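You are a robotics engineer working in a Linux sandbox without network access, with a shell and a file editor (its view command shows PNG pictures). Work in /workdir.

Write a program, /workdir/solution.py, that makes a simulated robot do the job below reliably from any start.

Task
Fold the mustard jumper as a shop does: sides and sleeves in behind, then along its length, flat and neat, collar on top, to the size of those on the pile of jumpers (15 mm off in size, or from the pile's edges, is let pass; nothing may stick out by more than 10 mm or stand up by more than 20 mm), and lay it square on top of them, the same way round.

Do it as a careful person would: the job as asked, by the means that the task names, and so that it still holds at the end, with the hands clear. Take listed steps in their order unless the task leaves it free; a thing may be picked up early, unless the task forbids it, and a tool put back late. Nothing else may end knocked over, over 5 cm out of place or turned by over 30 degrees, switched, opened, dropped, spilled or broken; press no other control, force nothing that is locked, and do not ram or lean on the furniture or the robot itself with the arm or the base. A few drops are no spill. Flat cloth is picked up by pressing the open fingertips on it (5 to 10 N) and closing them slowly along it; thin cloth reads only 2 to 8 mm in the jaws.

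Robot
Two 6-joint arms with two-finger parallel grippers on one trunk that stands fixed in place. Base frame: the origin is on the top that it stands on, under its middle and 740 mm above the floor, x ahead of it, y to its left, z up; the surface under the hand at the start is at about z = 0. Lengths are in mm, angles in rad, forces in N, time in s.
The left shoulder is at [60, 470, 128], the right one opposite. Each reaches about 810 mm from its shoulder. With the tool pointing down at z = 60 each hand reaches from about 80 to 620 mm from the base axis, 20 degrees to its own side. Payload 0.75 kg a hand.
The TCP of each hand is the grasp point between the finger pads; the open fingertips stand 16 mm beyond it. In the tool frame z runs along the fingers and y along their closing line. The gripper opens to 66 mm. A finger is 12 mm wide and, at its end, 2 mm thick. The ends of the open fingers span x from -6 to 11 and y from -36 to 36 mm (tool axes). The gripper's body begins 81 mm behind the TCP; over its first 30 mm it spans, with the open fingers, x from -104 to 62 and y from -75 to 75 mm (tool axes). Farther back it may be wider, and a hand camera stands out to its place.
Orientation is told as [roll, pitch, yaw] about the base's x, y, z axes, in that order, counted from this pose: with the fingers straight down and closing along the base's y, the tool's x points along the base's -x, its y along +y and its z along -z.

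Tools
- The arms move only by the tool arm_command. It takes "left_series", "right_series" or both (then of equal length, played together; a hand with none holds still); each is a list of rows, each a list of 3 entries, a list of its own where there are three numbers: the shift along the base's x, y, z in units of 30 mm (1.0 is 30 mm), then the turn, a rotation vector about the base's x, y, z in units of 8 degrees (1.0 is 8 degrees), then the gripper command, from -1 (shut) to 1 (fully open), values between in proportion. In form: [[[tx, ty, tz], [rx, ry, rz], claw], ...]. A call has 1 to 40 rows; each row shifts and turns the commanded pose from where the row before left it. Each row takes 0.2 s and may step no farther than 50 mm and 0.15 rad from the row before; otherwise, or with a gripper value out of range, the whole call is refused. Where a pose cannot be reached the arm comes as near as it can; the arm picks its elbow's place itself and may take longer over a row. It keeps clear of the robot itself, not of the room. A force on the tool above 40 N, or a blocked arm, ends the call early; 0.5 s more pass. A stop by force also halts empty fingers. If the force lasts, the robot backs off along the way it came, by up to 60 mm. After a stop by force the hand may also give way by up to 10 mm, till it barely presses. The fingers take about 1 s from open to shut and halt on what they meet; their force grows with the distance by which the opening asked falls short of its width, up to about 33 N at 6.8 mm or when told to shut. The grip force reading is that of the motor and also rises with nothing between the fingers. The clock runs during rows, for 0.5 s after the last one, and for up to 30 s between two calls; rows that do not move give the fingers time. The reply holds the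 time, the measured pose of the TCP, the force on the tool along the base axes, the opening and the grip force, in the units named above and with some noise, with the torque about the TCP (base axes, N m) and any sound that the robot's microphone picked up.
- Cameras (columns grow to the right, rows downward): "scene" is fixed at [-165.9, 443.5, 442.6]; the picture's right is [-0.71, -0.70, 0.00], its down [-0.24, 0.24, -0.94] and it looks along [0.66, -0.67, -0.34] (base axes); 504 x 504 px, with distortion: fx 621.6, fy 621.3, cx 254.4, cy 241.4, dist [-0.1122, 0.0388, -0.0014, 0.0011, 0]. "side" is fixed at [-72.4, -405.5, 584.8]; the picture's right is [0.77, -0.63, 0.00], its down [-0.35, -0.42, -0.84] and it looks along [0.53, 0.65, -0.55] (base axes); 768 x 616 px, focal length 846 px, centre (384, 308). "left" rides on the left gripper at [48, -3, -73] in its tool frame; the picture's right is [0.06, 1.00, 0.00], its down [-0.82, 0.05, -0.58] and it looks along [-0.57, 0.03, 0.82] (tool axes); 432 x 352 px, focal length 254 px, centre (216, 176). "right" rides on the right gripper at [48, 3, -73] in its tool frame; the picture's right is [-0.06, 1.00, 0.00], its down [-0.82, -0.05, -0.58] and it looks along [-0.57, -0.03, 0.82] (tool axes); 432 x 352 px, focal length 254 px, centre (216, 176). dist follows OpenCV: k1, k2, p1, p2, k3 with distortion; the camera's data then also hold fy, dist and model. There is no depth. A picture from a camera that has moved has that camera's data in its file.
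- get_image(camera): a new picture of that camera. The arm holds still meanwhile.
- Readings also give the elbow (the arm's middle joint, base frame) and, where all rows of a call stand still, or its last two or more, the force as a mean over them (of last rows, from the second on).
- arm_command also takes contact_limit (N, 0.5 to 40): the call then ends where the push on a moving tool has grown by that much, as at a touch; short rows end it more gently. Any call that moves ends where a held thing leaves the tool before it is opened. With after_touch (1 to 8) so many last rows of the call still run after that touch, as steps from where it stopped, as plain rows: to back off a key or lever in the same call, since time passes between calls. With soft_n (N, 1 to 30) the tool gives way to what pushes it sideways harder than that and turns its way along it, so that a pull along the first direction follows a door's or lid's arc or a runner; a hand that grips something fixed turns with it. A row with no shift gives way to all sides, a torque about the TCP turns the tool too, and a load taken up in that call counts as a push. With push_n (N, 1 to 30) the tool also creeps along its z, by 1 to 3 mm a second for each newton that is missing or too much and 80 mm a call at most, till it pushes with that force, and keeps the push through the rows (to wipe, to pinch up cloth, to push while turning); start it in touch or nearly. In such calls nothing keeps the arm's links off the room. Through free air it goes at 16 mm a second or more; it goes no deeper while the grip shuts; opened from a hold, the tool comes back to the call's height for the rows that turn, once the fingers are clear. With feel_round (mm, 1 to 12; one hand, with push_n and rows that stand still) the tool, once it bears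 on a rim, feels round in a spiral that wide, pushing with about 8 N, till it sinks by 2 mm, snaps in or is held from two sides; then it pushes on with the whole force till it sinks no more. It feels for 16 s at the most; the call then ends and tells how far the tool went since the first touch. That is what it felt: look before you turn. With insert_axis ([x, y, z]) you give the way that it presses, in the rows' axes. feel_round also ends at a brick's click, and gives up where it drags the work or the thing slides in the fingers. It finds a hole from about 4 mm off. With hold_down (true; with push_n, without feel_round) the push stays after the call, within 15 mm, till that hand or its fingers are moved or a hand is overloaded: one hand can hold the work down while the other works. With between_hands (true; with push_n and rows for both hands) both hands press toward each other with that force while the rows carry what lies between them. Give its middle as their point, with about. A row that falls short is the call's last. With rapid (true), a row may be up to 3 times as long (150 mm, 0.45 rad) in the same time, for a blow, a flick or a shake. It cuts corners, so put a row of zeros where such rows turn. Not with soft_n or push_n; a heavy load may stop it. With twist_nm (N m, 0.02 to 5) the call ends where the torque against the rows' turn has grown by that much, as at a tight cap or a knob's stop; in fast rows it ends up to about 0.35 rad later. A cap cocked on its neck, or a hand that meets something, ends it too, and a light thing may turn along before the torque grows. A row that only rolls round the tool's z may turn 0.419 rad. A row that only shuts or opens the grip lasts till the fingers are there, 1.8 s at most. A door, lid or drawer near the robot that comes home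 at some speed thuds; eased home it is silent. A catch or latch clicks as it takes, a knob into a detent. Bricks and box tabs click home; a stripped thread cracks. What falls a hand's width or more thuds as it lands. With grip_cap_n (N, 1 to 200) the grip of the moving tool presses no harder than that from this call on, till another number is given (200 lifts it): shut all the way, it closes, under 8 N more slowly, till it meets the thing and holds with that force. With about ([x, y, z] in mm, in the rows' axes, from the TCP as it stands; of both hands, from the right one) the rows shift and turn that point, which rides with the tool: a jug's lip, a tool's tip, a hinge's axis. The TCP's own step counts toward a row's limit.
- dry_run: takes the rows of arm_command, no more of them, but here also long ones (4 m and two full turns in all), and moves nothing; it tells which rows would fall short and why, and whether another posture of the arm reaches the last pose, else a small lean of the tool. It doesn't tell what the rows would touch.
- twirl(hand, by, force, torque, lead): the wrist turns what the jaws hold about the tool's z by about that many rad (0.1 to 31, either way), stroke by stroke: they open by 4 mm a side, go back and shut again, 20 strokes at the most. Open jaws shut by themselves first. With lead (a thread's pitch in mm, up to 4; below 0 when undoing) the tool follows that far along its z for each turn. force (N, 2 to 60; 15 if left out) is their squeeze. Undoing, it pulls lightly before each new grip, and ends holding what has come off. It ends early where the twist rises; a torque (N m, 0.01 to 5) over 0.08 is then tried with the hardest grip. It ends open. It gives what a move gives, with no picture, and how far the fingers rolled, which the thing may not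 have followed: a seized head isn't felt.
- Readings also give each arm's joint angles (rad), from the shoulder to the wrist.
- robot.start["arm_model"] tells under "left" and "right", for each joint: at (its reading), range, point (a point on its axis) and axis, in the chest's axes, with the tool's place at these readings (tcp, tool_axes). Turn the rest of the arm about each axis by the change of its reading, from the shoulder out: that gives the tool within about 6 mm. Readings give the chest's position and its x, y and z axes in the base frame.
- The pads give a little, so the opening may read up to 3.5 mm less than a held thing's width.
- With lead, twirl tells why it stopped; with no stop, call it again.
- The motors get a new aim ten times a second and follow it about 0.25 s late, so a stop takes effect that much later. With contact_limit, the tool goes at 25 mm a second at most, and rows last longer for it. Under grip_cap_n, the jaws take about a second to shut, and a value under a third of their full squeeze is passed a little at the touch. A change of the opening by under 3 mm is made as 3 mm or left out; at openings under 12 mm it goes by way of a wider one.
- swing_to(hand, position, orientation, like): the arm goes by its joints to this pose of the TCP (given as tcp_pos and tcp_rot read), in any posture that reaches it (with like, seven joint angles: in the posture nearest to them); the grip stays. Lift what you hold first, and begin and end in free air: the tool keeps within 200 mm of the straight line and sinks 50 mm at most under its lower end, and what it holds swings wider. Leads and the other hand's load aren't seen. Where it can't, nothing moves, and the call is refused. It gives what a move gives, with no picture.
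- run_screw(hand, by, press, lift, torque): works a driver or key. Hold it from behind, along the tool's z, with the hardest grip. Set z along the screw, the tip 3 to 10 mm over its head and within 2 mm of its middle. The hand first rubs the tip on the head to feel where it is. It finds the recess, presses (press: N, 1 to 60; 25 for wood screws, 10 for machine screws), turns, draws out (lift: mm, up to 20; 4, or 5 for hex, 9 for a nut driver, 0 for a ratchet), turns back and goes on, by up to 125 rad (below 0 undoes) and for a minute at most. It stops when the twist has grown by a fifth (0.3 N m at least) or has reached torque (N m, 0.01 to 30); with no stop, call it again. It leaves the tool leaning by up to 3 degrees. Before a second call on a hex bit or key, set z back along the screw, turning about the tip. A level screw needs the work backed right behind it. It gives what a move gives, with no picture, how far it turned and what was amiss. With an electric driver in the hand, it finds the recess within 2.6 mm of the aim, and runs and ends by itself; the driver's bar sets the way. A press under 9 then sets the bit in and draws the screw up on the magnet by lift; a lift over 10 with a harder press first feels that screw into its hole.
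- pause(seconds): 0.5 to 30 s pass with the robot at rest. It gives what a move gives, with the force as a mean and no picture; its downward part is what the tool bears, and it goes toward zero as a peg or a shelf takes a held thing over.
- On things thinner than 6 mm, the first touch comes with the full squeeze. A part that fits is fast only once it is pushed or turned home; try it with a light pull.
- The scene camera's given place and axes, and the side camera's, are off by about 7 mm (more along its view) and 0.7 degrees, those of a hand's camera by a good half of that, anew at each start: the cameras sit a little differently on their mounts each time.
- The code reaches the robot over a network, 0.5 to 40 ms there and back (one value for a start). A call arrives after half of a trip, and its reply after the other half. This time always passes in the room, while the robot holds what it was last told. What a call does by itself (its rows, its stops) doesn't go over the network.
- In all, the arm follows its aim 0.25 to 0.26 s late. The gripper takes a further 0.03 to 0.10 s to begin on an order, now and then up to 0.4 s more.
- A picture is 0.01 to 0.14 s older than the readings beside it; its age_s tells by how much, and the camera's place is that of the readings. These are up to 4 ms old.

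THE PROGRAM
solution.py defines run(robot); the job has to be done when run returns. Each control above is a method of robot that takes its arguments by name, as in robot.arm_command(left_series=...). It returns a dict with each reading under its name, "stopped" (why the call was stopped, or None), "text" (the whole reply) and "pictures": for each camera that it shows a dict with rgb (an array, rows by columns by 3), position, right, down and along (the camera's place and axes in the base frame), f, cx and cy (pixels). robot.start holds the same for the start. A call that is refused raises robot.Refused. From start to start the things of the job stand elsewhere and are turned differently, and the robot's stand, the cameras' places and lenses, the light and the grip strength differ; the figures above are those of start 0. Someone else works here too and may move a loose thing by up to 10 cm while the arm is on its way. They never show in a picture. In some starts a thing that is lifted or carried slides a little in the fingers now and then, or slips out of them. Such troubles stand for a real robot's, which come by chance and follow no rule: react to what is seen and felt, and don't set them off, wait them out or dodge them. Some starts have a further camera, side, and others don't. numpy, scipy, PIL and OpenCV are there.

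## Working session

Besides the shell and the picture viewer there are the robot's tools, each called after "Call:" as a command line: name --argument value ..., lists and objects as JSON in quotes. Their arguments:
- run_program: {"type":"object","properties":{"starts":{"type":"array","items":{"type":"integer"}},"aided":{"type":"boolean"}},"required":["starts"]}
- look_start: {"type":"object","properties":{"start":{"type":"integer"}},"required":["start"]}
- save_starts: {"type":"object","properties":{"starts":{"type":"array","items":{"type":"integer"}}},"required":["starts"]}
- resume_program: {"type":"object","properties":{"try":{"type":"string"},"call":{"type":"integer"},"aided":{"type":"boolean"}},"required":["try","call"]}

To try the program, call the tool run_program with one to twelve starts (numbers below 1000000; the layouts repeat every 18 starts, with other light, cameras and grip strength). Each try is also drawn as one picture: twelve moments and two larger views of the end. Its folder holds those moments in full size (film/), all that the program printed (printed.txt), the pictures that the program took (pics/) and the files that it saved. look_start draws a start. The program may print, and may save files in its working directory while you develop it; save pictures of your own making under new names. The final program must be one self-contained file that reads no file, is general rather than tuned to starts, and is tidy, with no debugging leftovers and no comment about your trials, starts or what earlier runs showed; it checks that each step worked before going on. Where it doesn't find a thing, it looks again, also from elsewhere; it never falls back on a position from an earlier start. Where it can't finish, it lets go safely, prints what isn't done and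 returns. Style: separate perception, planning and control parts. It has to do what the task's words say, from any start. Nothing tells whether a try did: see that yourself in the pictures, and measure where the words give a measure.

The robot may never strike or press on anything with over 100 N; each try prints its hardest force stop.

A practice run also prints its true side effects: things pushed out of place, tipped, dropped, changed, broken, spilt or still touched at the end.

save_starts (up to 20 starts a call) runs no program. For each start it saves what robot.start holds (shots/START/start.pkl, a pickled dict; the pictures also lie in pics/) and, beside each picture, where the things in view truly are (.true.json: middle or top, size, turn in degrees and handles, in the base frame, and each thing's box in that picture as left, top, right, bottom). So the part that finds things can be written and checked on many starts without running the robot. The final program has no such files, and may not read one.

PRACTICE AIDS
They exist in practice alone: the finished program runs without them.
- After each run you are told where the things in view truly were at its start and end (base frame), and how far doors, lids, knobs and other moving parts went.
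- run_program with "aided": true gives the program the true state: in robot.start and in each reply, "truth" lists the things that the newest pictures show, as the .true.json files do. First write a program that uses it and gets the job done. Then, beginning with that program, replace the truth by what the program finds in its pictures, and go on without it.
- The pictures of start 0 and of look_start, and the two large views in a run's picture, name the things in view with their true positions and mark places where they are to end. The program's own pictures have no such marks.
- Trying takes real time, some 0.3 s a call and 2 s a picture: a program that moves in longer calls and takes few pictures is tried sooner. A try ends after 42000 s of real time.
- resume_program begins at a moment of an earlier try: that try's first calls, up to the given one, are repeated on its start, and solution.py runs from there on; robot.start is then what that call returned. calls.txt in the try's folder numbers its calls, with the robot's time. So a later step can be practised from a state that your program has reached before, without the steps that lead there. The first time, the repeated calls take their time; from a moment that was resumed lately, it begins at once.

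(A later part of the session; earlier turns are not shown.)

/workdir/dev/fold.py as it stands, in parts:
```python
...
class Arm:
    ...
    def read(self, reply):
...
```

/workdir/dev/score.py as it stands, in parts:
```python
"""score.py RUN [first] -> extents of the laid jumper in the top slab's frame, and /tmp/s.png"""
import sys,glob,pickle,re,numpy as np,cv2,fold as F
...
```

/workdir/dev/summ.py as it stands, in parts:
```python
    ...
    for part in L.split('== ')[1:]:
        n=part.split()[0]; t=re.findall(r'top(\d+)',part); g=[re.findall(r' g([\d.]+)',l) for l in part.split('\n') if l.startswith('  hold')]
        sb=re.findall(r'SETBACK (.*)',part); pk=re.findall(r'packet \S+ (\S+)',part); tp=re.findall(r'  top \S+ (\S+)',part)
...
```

Call:
run_program --starts '[122]' --aided true

```text
start 122: the program ran to its end; ended at 20 s after 24 calls; force stops 0; side effects: none; picture: runs/029_start122/film.png
truly, at the start (base frame, mm): mustard jumper middle [342.0, -170.0, 2.0], its own corners (two of the hem, then the upper outer ends) [[507.0, 158.0, 6.0], [375.0, -536.0, 6.0], [172.0, -305.0, 1.0], [234.0, 18.0, 1.0]], the middle of its top edge [162.0, -136.0, 2.0], 100% lying open; folded blue jumper middle [394.0, 413.0, 64.0], turned 95.0 degrees; folded red jumper middle [390.0, 405.0, 38.0], turned 96.0 degrees; folded green jumper middle [397.0, 403.0, 13.0], turned 93.0 degrees
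truly, at the end (base frame, mm): mustard jumper middle [342.0, -170.0, 2.0], its own corners (two of the hem, then the upper outer ends) [[507.0, 158.0, 6.0], [375.0, -536.0, 6.0], [172.0, -305.0, 1.0], [234.0, 18.0, 1.0]], the middle of its top edge [162.0, -136.0, 2.0], 100% lying open; folded blue jumper middle [394.0, 413.0, 64.0], turned 95.0 degrees; folded red jumper middle [390.0, 405.0, 38.0], turned 96.0 degrees; folded green jumper middle [397.0, 403.0, 13.0], turned 93.0 degrees
0, 244.3] None []
up 16.2 [334.1, 112.3, 204.1] [0.012, 0.009, 0.0] R [358.1, -306.0, 244.3] None []
far and back 17.5 [394.9, 52.5, 204.9] [0.014, 0.011, -0.002] R [358.3, -306.1, 261.5] None ['left hand out of reach, approached as far as the arm can: row 3 (row 3: the arm is stretched; short by 24.0 mm and 0.0 rad)']
hold 18.3 [395.0, 52.4, 205.1] [0.012, 0.009, -0.002] R [358.3, -306.1, 261.6] None []
swing 20.1 [337.6, 110.4, 191.0] [0.037, 0.026, 0.0] R [358.3, -306.1, 261.7] None []
{'stopped': None, 'text': 'left hand would fall short: row 3, 4, 5, 6, 7, 8, 9, 10, 11, 12 (row 3: the arm is stretched; short by 21.0 mm and 0.0 rad; no clear posture reaches the last pose from here)', 'left hand would fall short': 'row 3, 4, 5, 6, 7, 8, 9, 10, 11, 12 (row 3: the arm is stretched; short by 21.0 mm and 0.0 rad; no clear posture reaches the last pose from here)', 'truth': [{'name': 'mustard jumper', 'centre': [342.0, -170.0, 2.0], 'corners': [[305.0, 88.0, 1.0], [212.0, -397.0, 1.0], [375.0, -537.0, 2.0], [507.0, 158.0, 2.0]], 'top_z': 10.0, 'own_corners': [[507.0, 158.0, 6.0], [375.0, -536.0, 6.0], [172.0, -305.0, 1.0], [234.0, 18.0, 1.0]], 'lies_open': 1.0, 'neck': [162.0, -136.0, 2.0]}, {'name': 'folded blue jumper', 'centre': [394.0, 413.0, 64.0], 'size': [184.0, 183.0, 26.0],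 'yaw': 95.0, 'tilt': 0, 'foot_top_z': [51.0, 77.0]}, {'name': 'folded red jumper', 'centre': [390.0, 405.0, 38.0], 'size': [184.0, 183.0, 26.0], 'yaw': 96.0, 'tilt': 0, 'foot_top_z': [25.0, 52.0]}, {'name': 'folded green jumper', 'centre': [397.0, 403.0, 13.0], 'size': [184.0, 183.0, 26.0], 'yaw': 93.0, 'tilt': 0, 'foot_top_z': [-1.0, 27.0]}]}
{'stopped': None, 'text': 'every row is in reach', 'every row is in reach': '', 'truth': [{'name': 'mustard jumper', 'centre': [342.0, -170.0, 2.0], 'corners': [[305.0, 88.0, 1.0], [212.0, -397.0, 1.0], [375.0, -537.0, 2.0], [507.0, 158.0, 2.0]], 'top_z': 10.0, 'own_corners': [[507.0, 158.0, 6.0], [375.0, -536.0, 6.0], [172.0, -305.0, 1.0], [234.0, 18.0, 1.0]], 'lies_open': 1.0, 'neck': [162.0, -136.0, 2.0]}, {'name': 'folded blue jumper', 'centre': [394.0, 413.0, 64.0], 'size': [184.0, 183.0, 26.0], 'yaw': 95.0, 'tilt': 0, 'foot_top_z': [51.0, 77.0]}, {'name': 'folded red jumper', 'centre': [390.0, 405.0, 38.0], 'size': [184.0, 183.0, 26.0], 'yaw': 96.0, 'tilt': 0, 'foot_top_z': [25.0, 52.0]}, {'name': 'folded green jumper', 'centre': [397.0, 403.0, 13.0], 'size': [184.0, 183.0, 26.0], 'yaw': 93.0, 'tilt': 0, 'foot_top_z': [-1.0, 27.0]}]}
```

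```bash
cd /workdir; cp dev/fold_027.txt solution.py; head -n -2 runs/029_start122/printed.txt | cut -c1-420
```

```text
[[-3.05433, 3.05433], [-1.81514, 1.22173], [0.0, 0.0], [0.03491, 3.10669], [-3.05433, 3.05433], [-1.8326, 2.19911], [-3.05433, 3.05433]]
start 0.0 [353.6, 22.3, 205.3] [0.013, 0.009, -0.002] R [359.0, -305.3, 228.1] None []
['stopped', 'text', 't', 'left_tcp_pos', 'left_tcp_rot', 'left_force', 'left_moment', 'left_finger_gap', 'left_gripper_force', 'left_joint angles', 'left_elbow', 'right_tcp_pos', 'right_tcp_rot', 'right_force', 'right_moment', 'right_finger_gap', 'right_gripper_force', 'right_joint angles', 'right_elbow', 'chest position', 'chest axes', 'truth', 'pictures', 'arm_model']
dn 0.8 [354.4, 21.0, 172.6] [0.033, 0.021, -0.002] R [359.0, -305.3, 228.1] None []
up 1.5 [352.6, 24.2, 211.3] [0.002, 0.002, -0.002] R [359.0, -305.3, 228.1] None []
['stopped', 'text', 't', 'left_tcp_pos', 'left_tcp_rot', 'left_force', 'left_moment', 'left_finger_gap', 'left_gripper_force', 'left_joint angles', 'left_elbow', 'right_tcp_pos', 'right_tcp_rot', 'right_force', 'right_moment', 'right_finger_gap', 'right_gripper_force', 'right_joint angles', 'right_elbow', "left joints allow a turn about the tool's z of", 'chest position', 'chest axes', 'truth', 'pictures']
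out 2.2 [353.0, 23.4, 212.2] [0.002, 0.002, -0.002] R [359.0, -305.3, 228.1] None ['left hand out of reach, approached as far as the arm can: row 1 (row 1: the arm is stretched; short by 36.0 mm and 0.0 rad)']
back 3.6 [280.0, 93.5, 200.5] [0.024, 0.014, -0.002] R [359.0, -305.3, 228.1] None []
dn 4.3 [278.7, 95.5, 181.0] [0.026, 0.014, -0.002] R [359.0, -305.3, 228.1] None []
up 5.0 [277.7, 97.0, 195.2] [0.031, 0.019, 0.0] R [359.0, -305.3, 228.1] None []
far 6.5 [353.2, 21.9, 209.6] [0.002, 0.002, -0.002] R [358.1, -306.0, 244.1] None ['left hand out of reach, approached as far as the arm can: row 4 (row 4: the arm is stretched; short by 32.0 mm and 0.0 rad)']
hold 7.3 [353.3, 21.8, 209.7] [0.002, 0.002, -0.002] R [358.1, -306.0, 244.2] None []
back3 8.7 [284.5, 96.7, 199.2] [0.024, 0.014, -0.002] R [358.1, -306.0, 244.3] None []
dn 9.4 [283.0, 98.4, 179.6] [0.024, 0.014, -0.002] R [358.1, -306.0, 244.3] None []
up 10.2 [282.7, 98.8, 193.9] [0.03, 0.018, -0.002] R [358.1, -306.0, 244.3] None []
swing 11.1 [332.9, 113.0, 204.1] [0.007, 0.005, -0.002] R [358.1, -306.0, 244.3] None []
hold 11.8 [333.7, 113.3, 205.0] [0.013, 0.009, 0.0] R [358.1, -306.0, 244.3] None []
dn 12.5 [334.3, 111.7, 189.4] [0.007, 0.005, -0.002] R [358.1, -306.0, 244.3] None []
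up 13.3 [333.7, 112.7, 204.6] [0.012, 0.009, 0.0] R [358.1, -306.0, 244.3] None []
swing 14.0 [334.0, 112.7, 205.6] [0.012, 0.009, -0.002] R [358.1, -306.0, 244.3] None []
hold 14.8 [334.0, 112.7, 205.6] [0.012, 0.009, -0.002] R [358.1, -306.0, 244.3] None []
dn 15.5 [335.1, 111.0, 189.2] [0.006, 0.004, -0.002] R [358.1, -306.0, 244.3] None []
up 16.2 [334.1, 112.3, 204.1] [0.012, 0.009, 0.0] R [358.1, -306.0, 244.3] None []
far and back 17.5 [394.9, 52.5, 204.9] [0.014, 0.011, -0.002] R [358.3, -306.1, 261.5] None ['left hand out of reach, approached as far as the arm can: row 3 (row 3: the arm is stretched; short by 24.0 mm and 0.0 rad)']
hold 18.3 [395.0, 52.4, 205.1] [0.012, 0.009, -0.002] R [358.3, -306.1, 261.6] None []
swing 20.1 [337.6, 110.4, 191.0] [0.037, 0.026, 0.0] R [358.3, -306.1, 261.7] None []
```

```bash
cd /workdir/dev; A=1.0 python3 sheet.py 028_start108,028_start131,028_start129,028_start134,028_start141 'sleeveR_map@-1,side1_map@-1,side2_map@-1,side2_end_*@-1,length_map@-1,lay_map@-1,lay_end_*@-1' 7 1960; grep -h -A8 "press" ../runs/028_start1*/log.txt >/dev/null; for r in ../runs/028_start1* ../runs/026_start*; do sed -n '/== return/,$p' $r/log.txt | grep -E "press|slid" | sed -E 's/.*\|l \[[-0-9]+, [-0-9]+, ([-0-9]+)\].*/\1/' | tr '\n' ' '; echo -n "| "; done
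```

```text
4 5 5 6 6 6 7 7 7 7 7 | 12 25 27 27 27 27 27 | 2 3 3 4 4 4 4 4 4 4 | 3 3 3 3 3 6 5 7 7 6 5 | 1 2 2 3 3 3 3 3 3 4 | 1 2 2 3 3 4 4 4 | 3 4 4 5 6 7 7 8 7 7 | -1 0 0 1 1 2 2 3 4 4 4 | 2 2 2 3 2 3 5 6 6 6 5 4 | 4 3 3 5 7 7 8 | 1 1 1 1 2 6 6 4 4 4 3 | 3 4 4 4 4 6 5 7 7 4 5 4 | 3 3 4 4 4 4 5 5 7 6 | 0 0 1 1 2 2 3 3 4 4 4 3 4 | 4 3 3 3 3 6 7 7 7 7 | 2 2 2 2 6 5 7 7 5 7 4 | 5 4 4 4 6 8 9 7 8 7 7 6 | 2 3 3 3 4 4 4 4 4 4 5 5 | 2 2 3 3 3 3 3 3 4 4 | 3 4 4 4 4 5 5 5 5 5 | 12 14 15 15 16 15 15 14 | 4 6 7 7 8 8 9 9 9 | 4 4 4 4 4 4 5 6 7 6 7 | 4 4 5 5 6 7 9 9 8 7 | 
```

View /tmp/s.png

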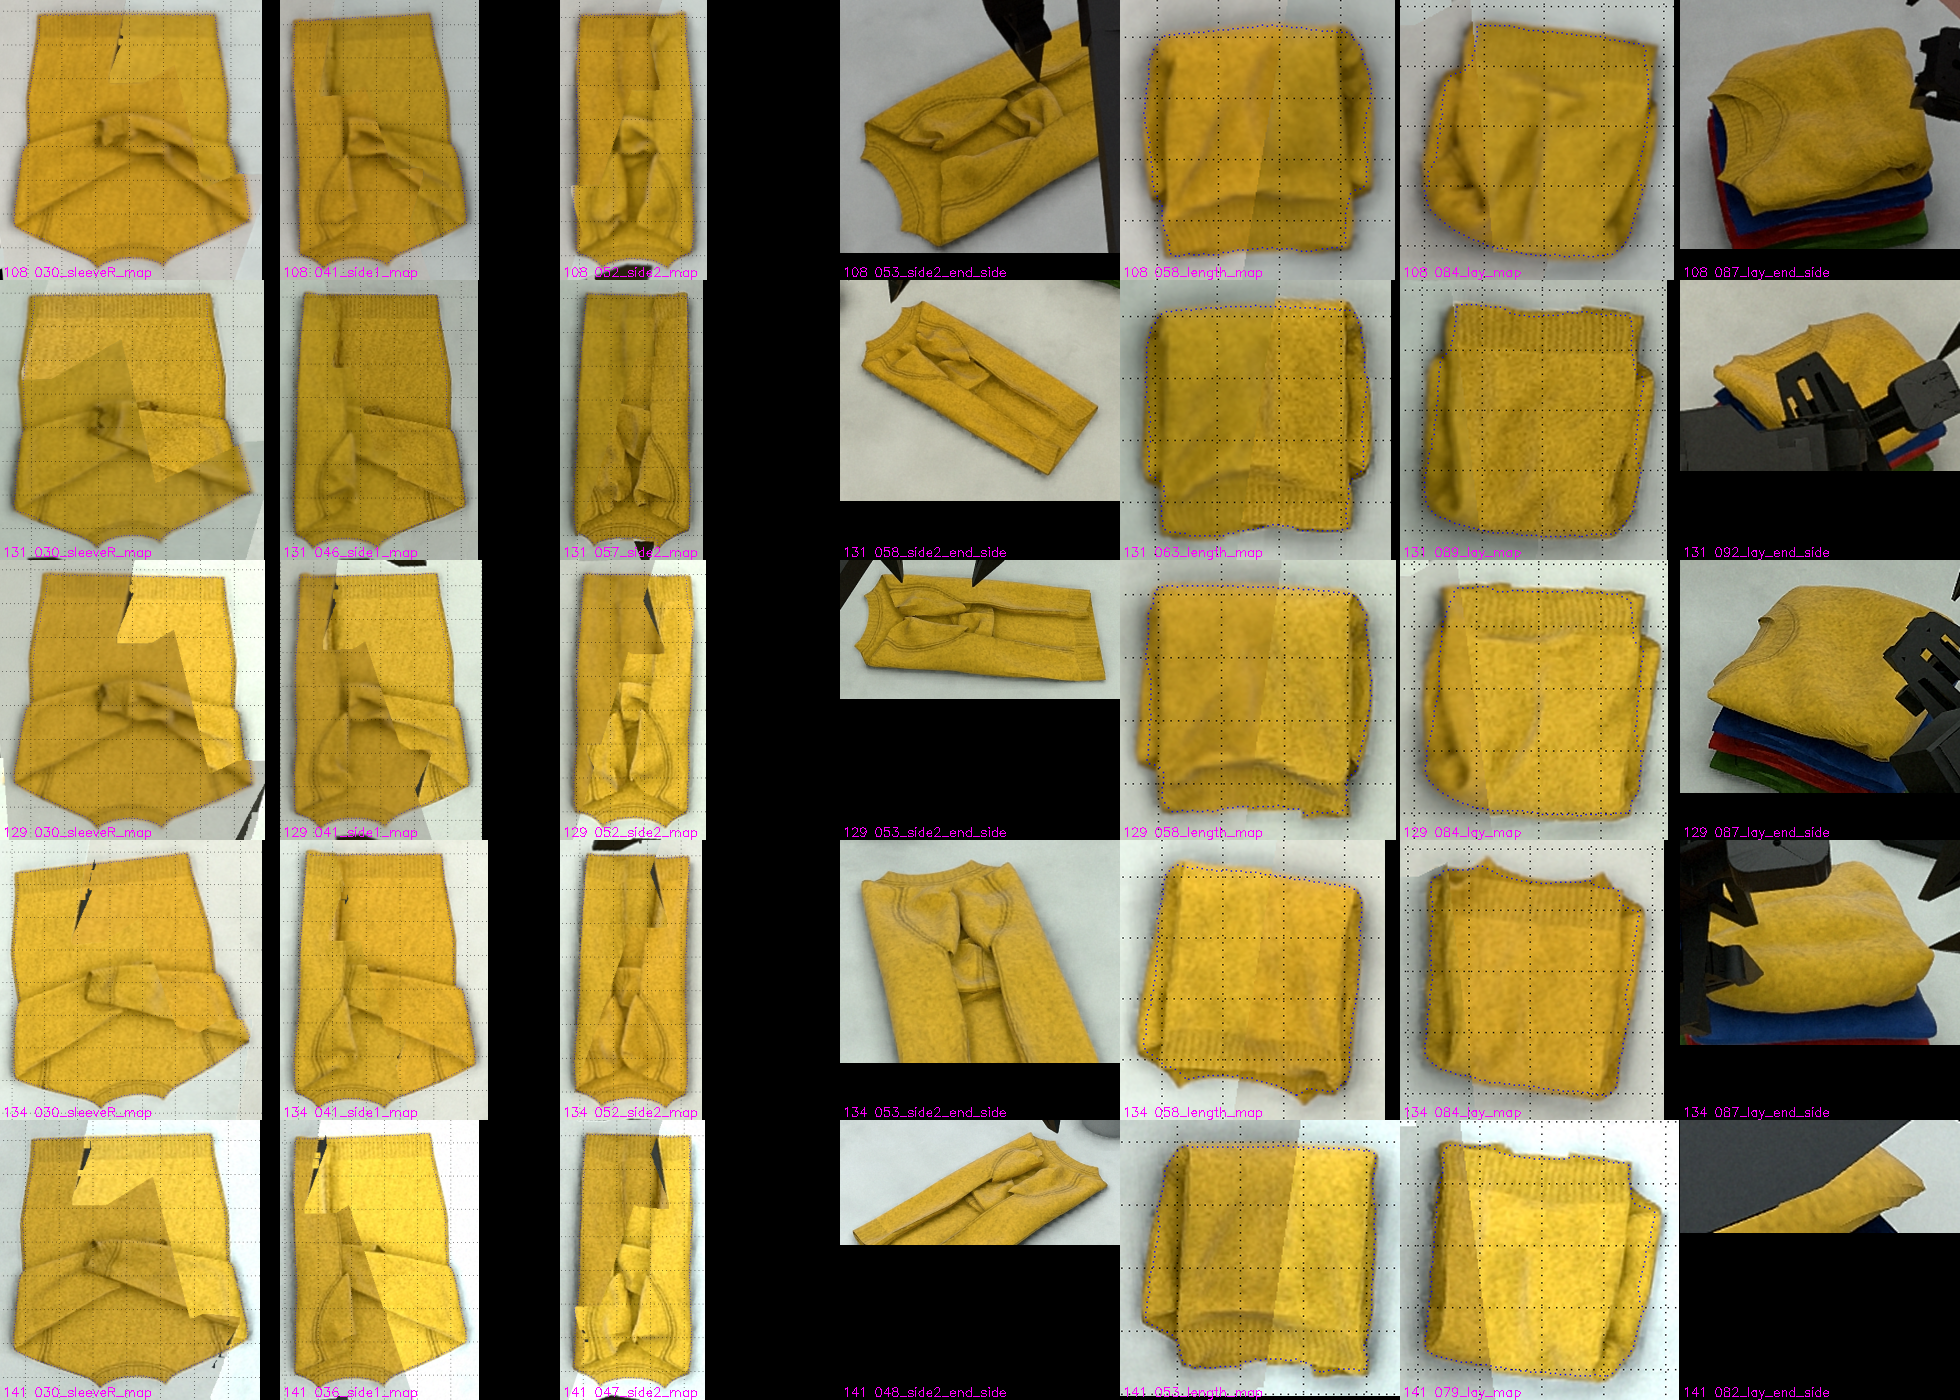

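```bash
cd /workdir/dev; cat > widths.py <<'E'
import sys,glob,re,subprocess,numpy as np
np.set_printoptions(linewidth=220,suppress=True,precision=2)
rows=[]
for R in sys.argv[1:]:
    sc={l.split()[0]:[int(x) for x in re.findall(r'-?\d+',l.split('median')[1])[:8]] for l in subprocess.run(['python3','score.py',R],capture_output=True,text=True).stdout.split('\n') if 'median' in l}
    for run in sorted(glob.glob(f'/workdir/runs/{R}_start*')):
        n=run.split('start')[-1]; L=open(run+'/log.txt').read(); P={p.split()[0]:p for p in L.split('== ')[1:]}
        if n not in sc or 'SETBACK' in P['side1']+P['side2']: continue
        ac=lambda k:np.array(eval('['+re.findall(r'across (.*) along',P[k])[-1].replace('] [','],[')+']'))
        top=lambda k:int(re.findall(r'top(\d+)',P[k])[-1])
        a1,a2,al,ay=ac('side1'),ac('side2'),ac('length'),ac('lay'); first=1 if a1[3,1]<-a1[3,0] else -1
        f=lambda a:(a[:,1] if first>0 else -a[:,0]); g=lambda a:(-a[:,0] if first>0 else a[:,1])
        s=sc[n]; w=s[2]+s[3]; wm=s[6]+s[7]
        print(R,n,int(n)%18,first,'c1',f(a1),f(a2),'c2',g(a2),'len',np.ptp(al,axis=1),'lay',np.ptp(ay,axis=1),'tops',top('sleeveR'),top('side2'),top('length'),'W',w,wm)
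        rows.append([f(a1)[1:4].mean(),f(a2)[1:4].mean(),g(a2)[1:4].mean(),np.ptp(a2,axis=1)[1:4].mean(),np.ptp(al,axis=1).mean(),np.ptp(ay,axis=1).mean(),np.ptp(ay,axis=1)[1],top('sleeveR'),top('side2'),top('length'),w,wm])
rows=np.array(rows); print('c1 c1b c2 w2 wlen wlay wlaymid tR t2 tlen W Wmax'); print(rows.mean(0)); print(rows.std(0)); print(np.corrcoef(rows.T)[-2])
E
python3 widths.py 026 028
```

```text
026 100 10 1 c1 [84 84 83 82 82 73] [87 89 86 85 82 84] c2 [86 87 86 86 82 74] len [180 176 154] lay [180 172 157] tops 28 30 55 W 190 196
026 101 11 1 c1 [80 82 77 78 78 75] [86 89 85 85 82 77] c2 [88 87 85 83 83 80] len [171 181 160] lay [176 169 158] tops 27 32 51 W 175 179
026 103 13 1 c1 [82 82 80 81 76 73] [87 87 86 86 83 81] c2 [86 87 86 86 83 77] len [176 180 157] lay [178 182 156] tops 25 30 54 W 178 191
026 105 15 1 c1 [83 82 78 78 74 73] [87 87 85 86 79 82] c2 [85 86 85 85 83 76] len [170 179 158] lay [169 173 151] tops 25 31 49 W 180 186
026 106 16 1 c1 [88 86 84 81 75 82] [87 87 85 83 81 82] c2 [85 85 83 84 82 77] len [171 178 157] lay [168 173 159] tops 33 32 53 W 174 181
026 107 17 1 c1 [82 82 79 82 81 82] [85 84 82 83 81 82] c2 [84 83 82 82 82 77] len [170 175 154] lay [174 159 142] tops 34 32 56 W 175 187
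026 91 1 1 c1 [85 84 81 78 76 75] [89 89 85 83 75 81] c2 [86 86 85 83 81 71] len [174 171 149] lay [170 167 148] tops 24 32 50 W 178 182
026 93 3 1 c1 [87 86 85 87 86 82] [88 87 87 87 85 82] c2 [88 89 86 86 85 81] len [183 180 155] lay [179 168 151] tops 34 32 52 W 184 195
026 95 5 1 c1 [78 78 76 76 72 66] [86 86 86 86 83 80] c2 [86 87 85 83 84 80] len [177 182 159] lay [179 182 160] tops 25 34 52 W 185 198
026 96 6 1 c1 [82 83 81 82 82 81] [82 88 79 81 82 81] c2 [82 84 82 82 81 80] len [172 175 152] lay [162 165 154] tops 32 44 60 W 196 200
026 97 7 1 c1 [89 89 85 86 84 83] [85 85 82 82 85 83] c2 [83 84 83 83 83 78] len [172 174 159] lay [169 171 161] tops 31 30 56 W 180 184
026 98 8 1 c1 [92 91 86 84 81 78] [88 87 84 84 83 83] c2 [86 85 84 85 84 79] len [172 177 165] lay [168 177 167] tops 24 29 48 W 180 188
028 108 0 1 c1 [78 78 75 76 76 73] [86 90 84 83 82 82] c2 [86 86 84 85 81 76] len [175 176 150] lay [173 170 151] tops 30 34 54 W 187 193
028 127 1 -1 c1 [78 78 78 78 75 71] [81 84 86 82 78 72] c2 [84 84 83 82 78 80] len [171 171 150] lay [162 157 148] tops 24 33 58 W 175 177
028 128 2 1 c1 [85 83 78 79 76 69] [85 83 81 81 77 78] c2 [85 84 82 81 77 71] len [163 168 147] lay [160 165 147] tops 20 31 51 W 166 174
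028 129 3 1 c1 [81 80 77 77 72 69] [84 84 83 85 83 80] c2 [84 85 82 84 84 74] len [173 175 156] lay [173 161 154] tops 30 36 55 W 180 187
028 131 5 1 c1 [75 74 72 72 68 63] [85 86 84 83 79 75] c2 [86 86 83 82 81 78] len [173 173 150] lay [176 168 153] tops 28 31 49 W 191 197
028 134 8 1 c1 [80 81 75 75 72 69] [83 83 81 80 78 75] c2 [85 84 80 78 78 79] len [163 166 171] lay [160 161 172] tops 25 30 42 W 164 168
028 137 11 1 c1 [72 74 72 71 69 69] [83 87 80 80 80 79] c2 [81 81 81 80 80 77] len [159 173 154] lay [165 162 157] tops 30 32 57 W 175 184
028 138 12 -1 c1 [74 75 74 74 73 70] [87 88 87 86 83 82] c2 [93 89 86 85 81 74] len [181 184 150] lay [180 182 145] tops 25 28 50 W 182 185
028 140 14 1 c1 [77 77 75 77 73 72] [86 85 84 84 81 80] c2 [86 86 85 84 80 73] len [171 173 151] lay [169 170 153] tops 21 26 51 W 176 189
028 141 15 1 c1 [78 77 75 75 74 70] [86 85 83 82 82 79] c2 [87 87 84 83 81 78] len [166 174 176] lay [168 171 157] tops 27 30 49 W 176 190
028 142 16 1 c1 [88 86 79 75 76 75] [87 85 81 79 79 77] c2 [83 83 81 80 79 76] len [162 172 153] lay [167 165 148] tops 31 31 55 W 171 179
c1 c1b c2 w2 wlen wlay wlaymid tR t2 tlen W Wmax
[ 79.43  84.45  84.06 168.51 167.61 164.7  169.13  27.52  31.74  52.48 179.04 186.52]
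[4.02 1.77 1.77 3.48 3.59 4.55 6.9  3.88 3.31 3.85 7.4  7.91]
[0.06 0.48 0.47 0.48 0.37 0.33 0.31 0.31 0.46 0.35 1.   0.89]
```

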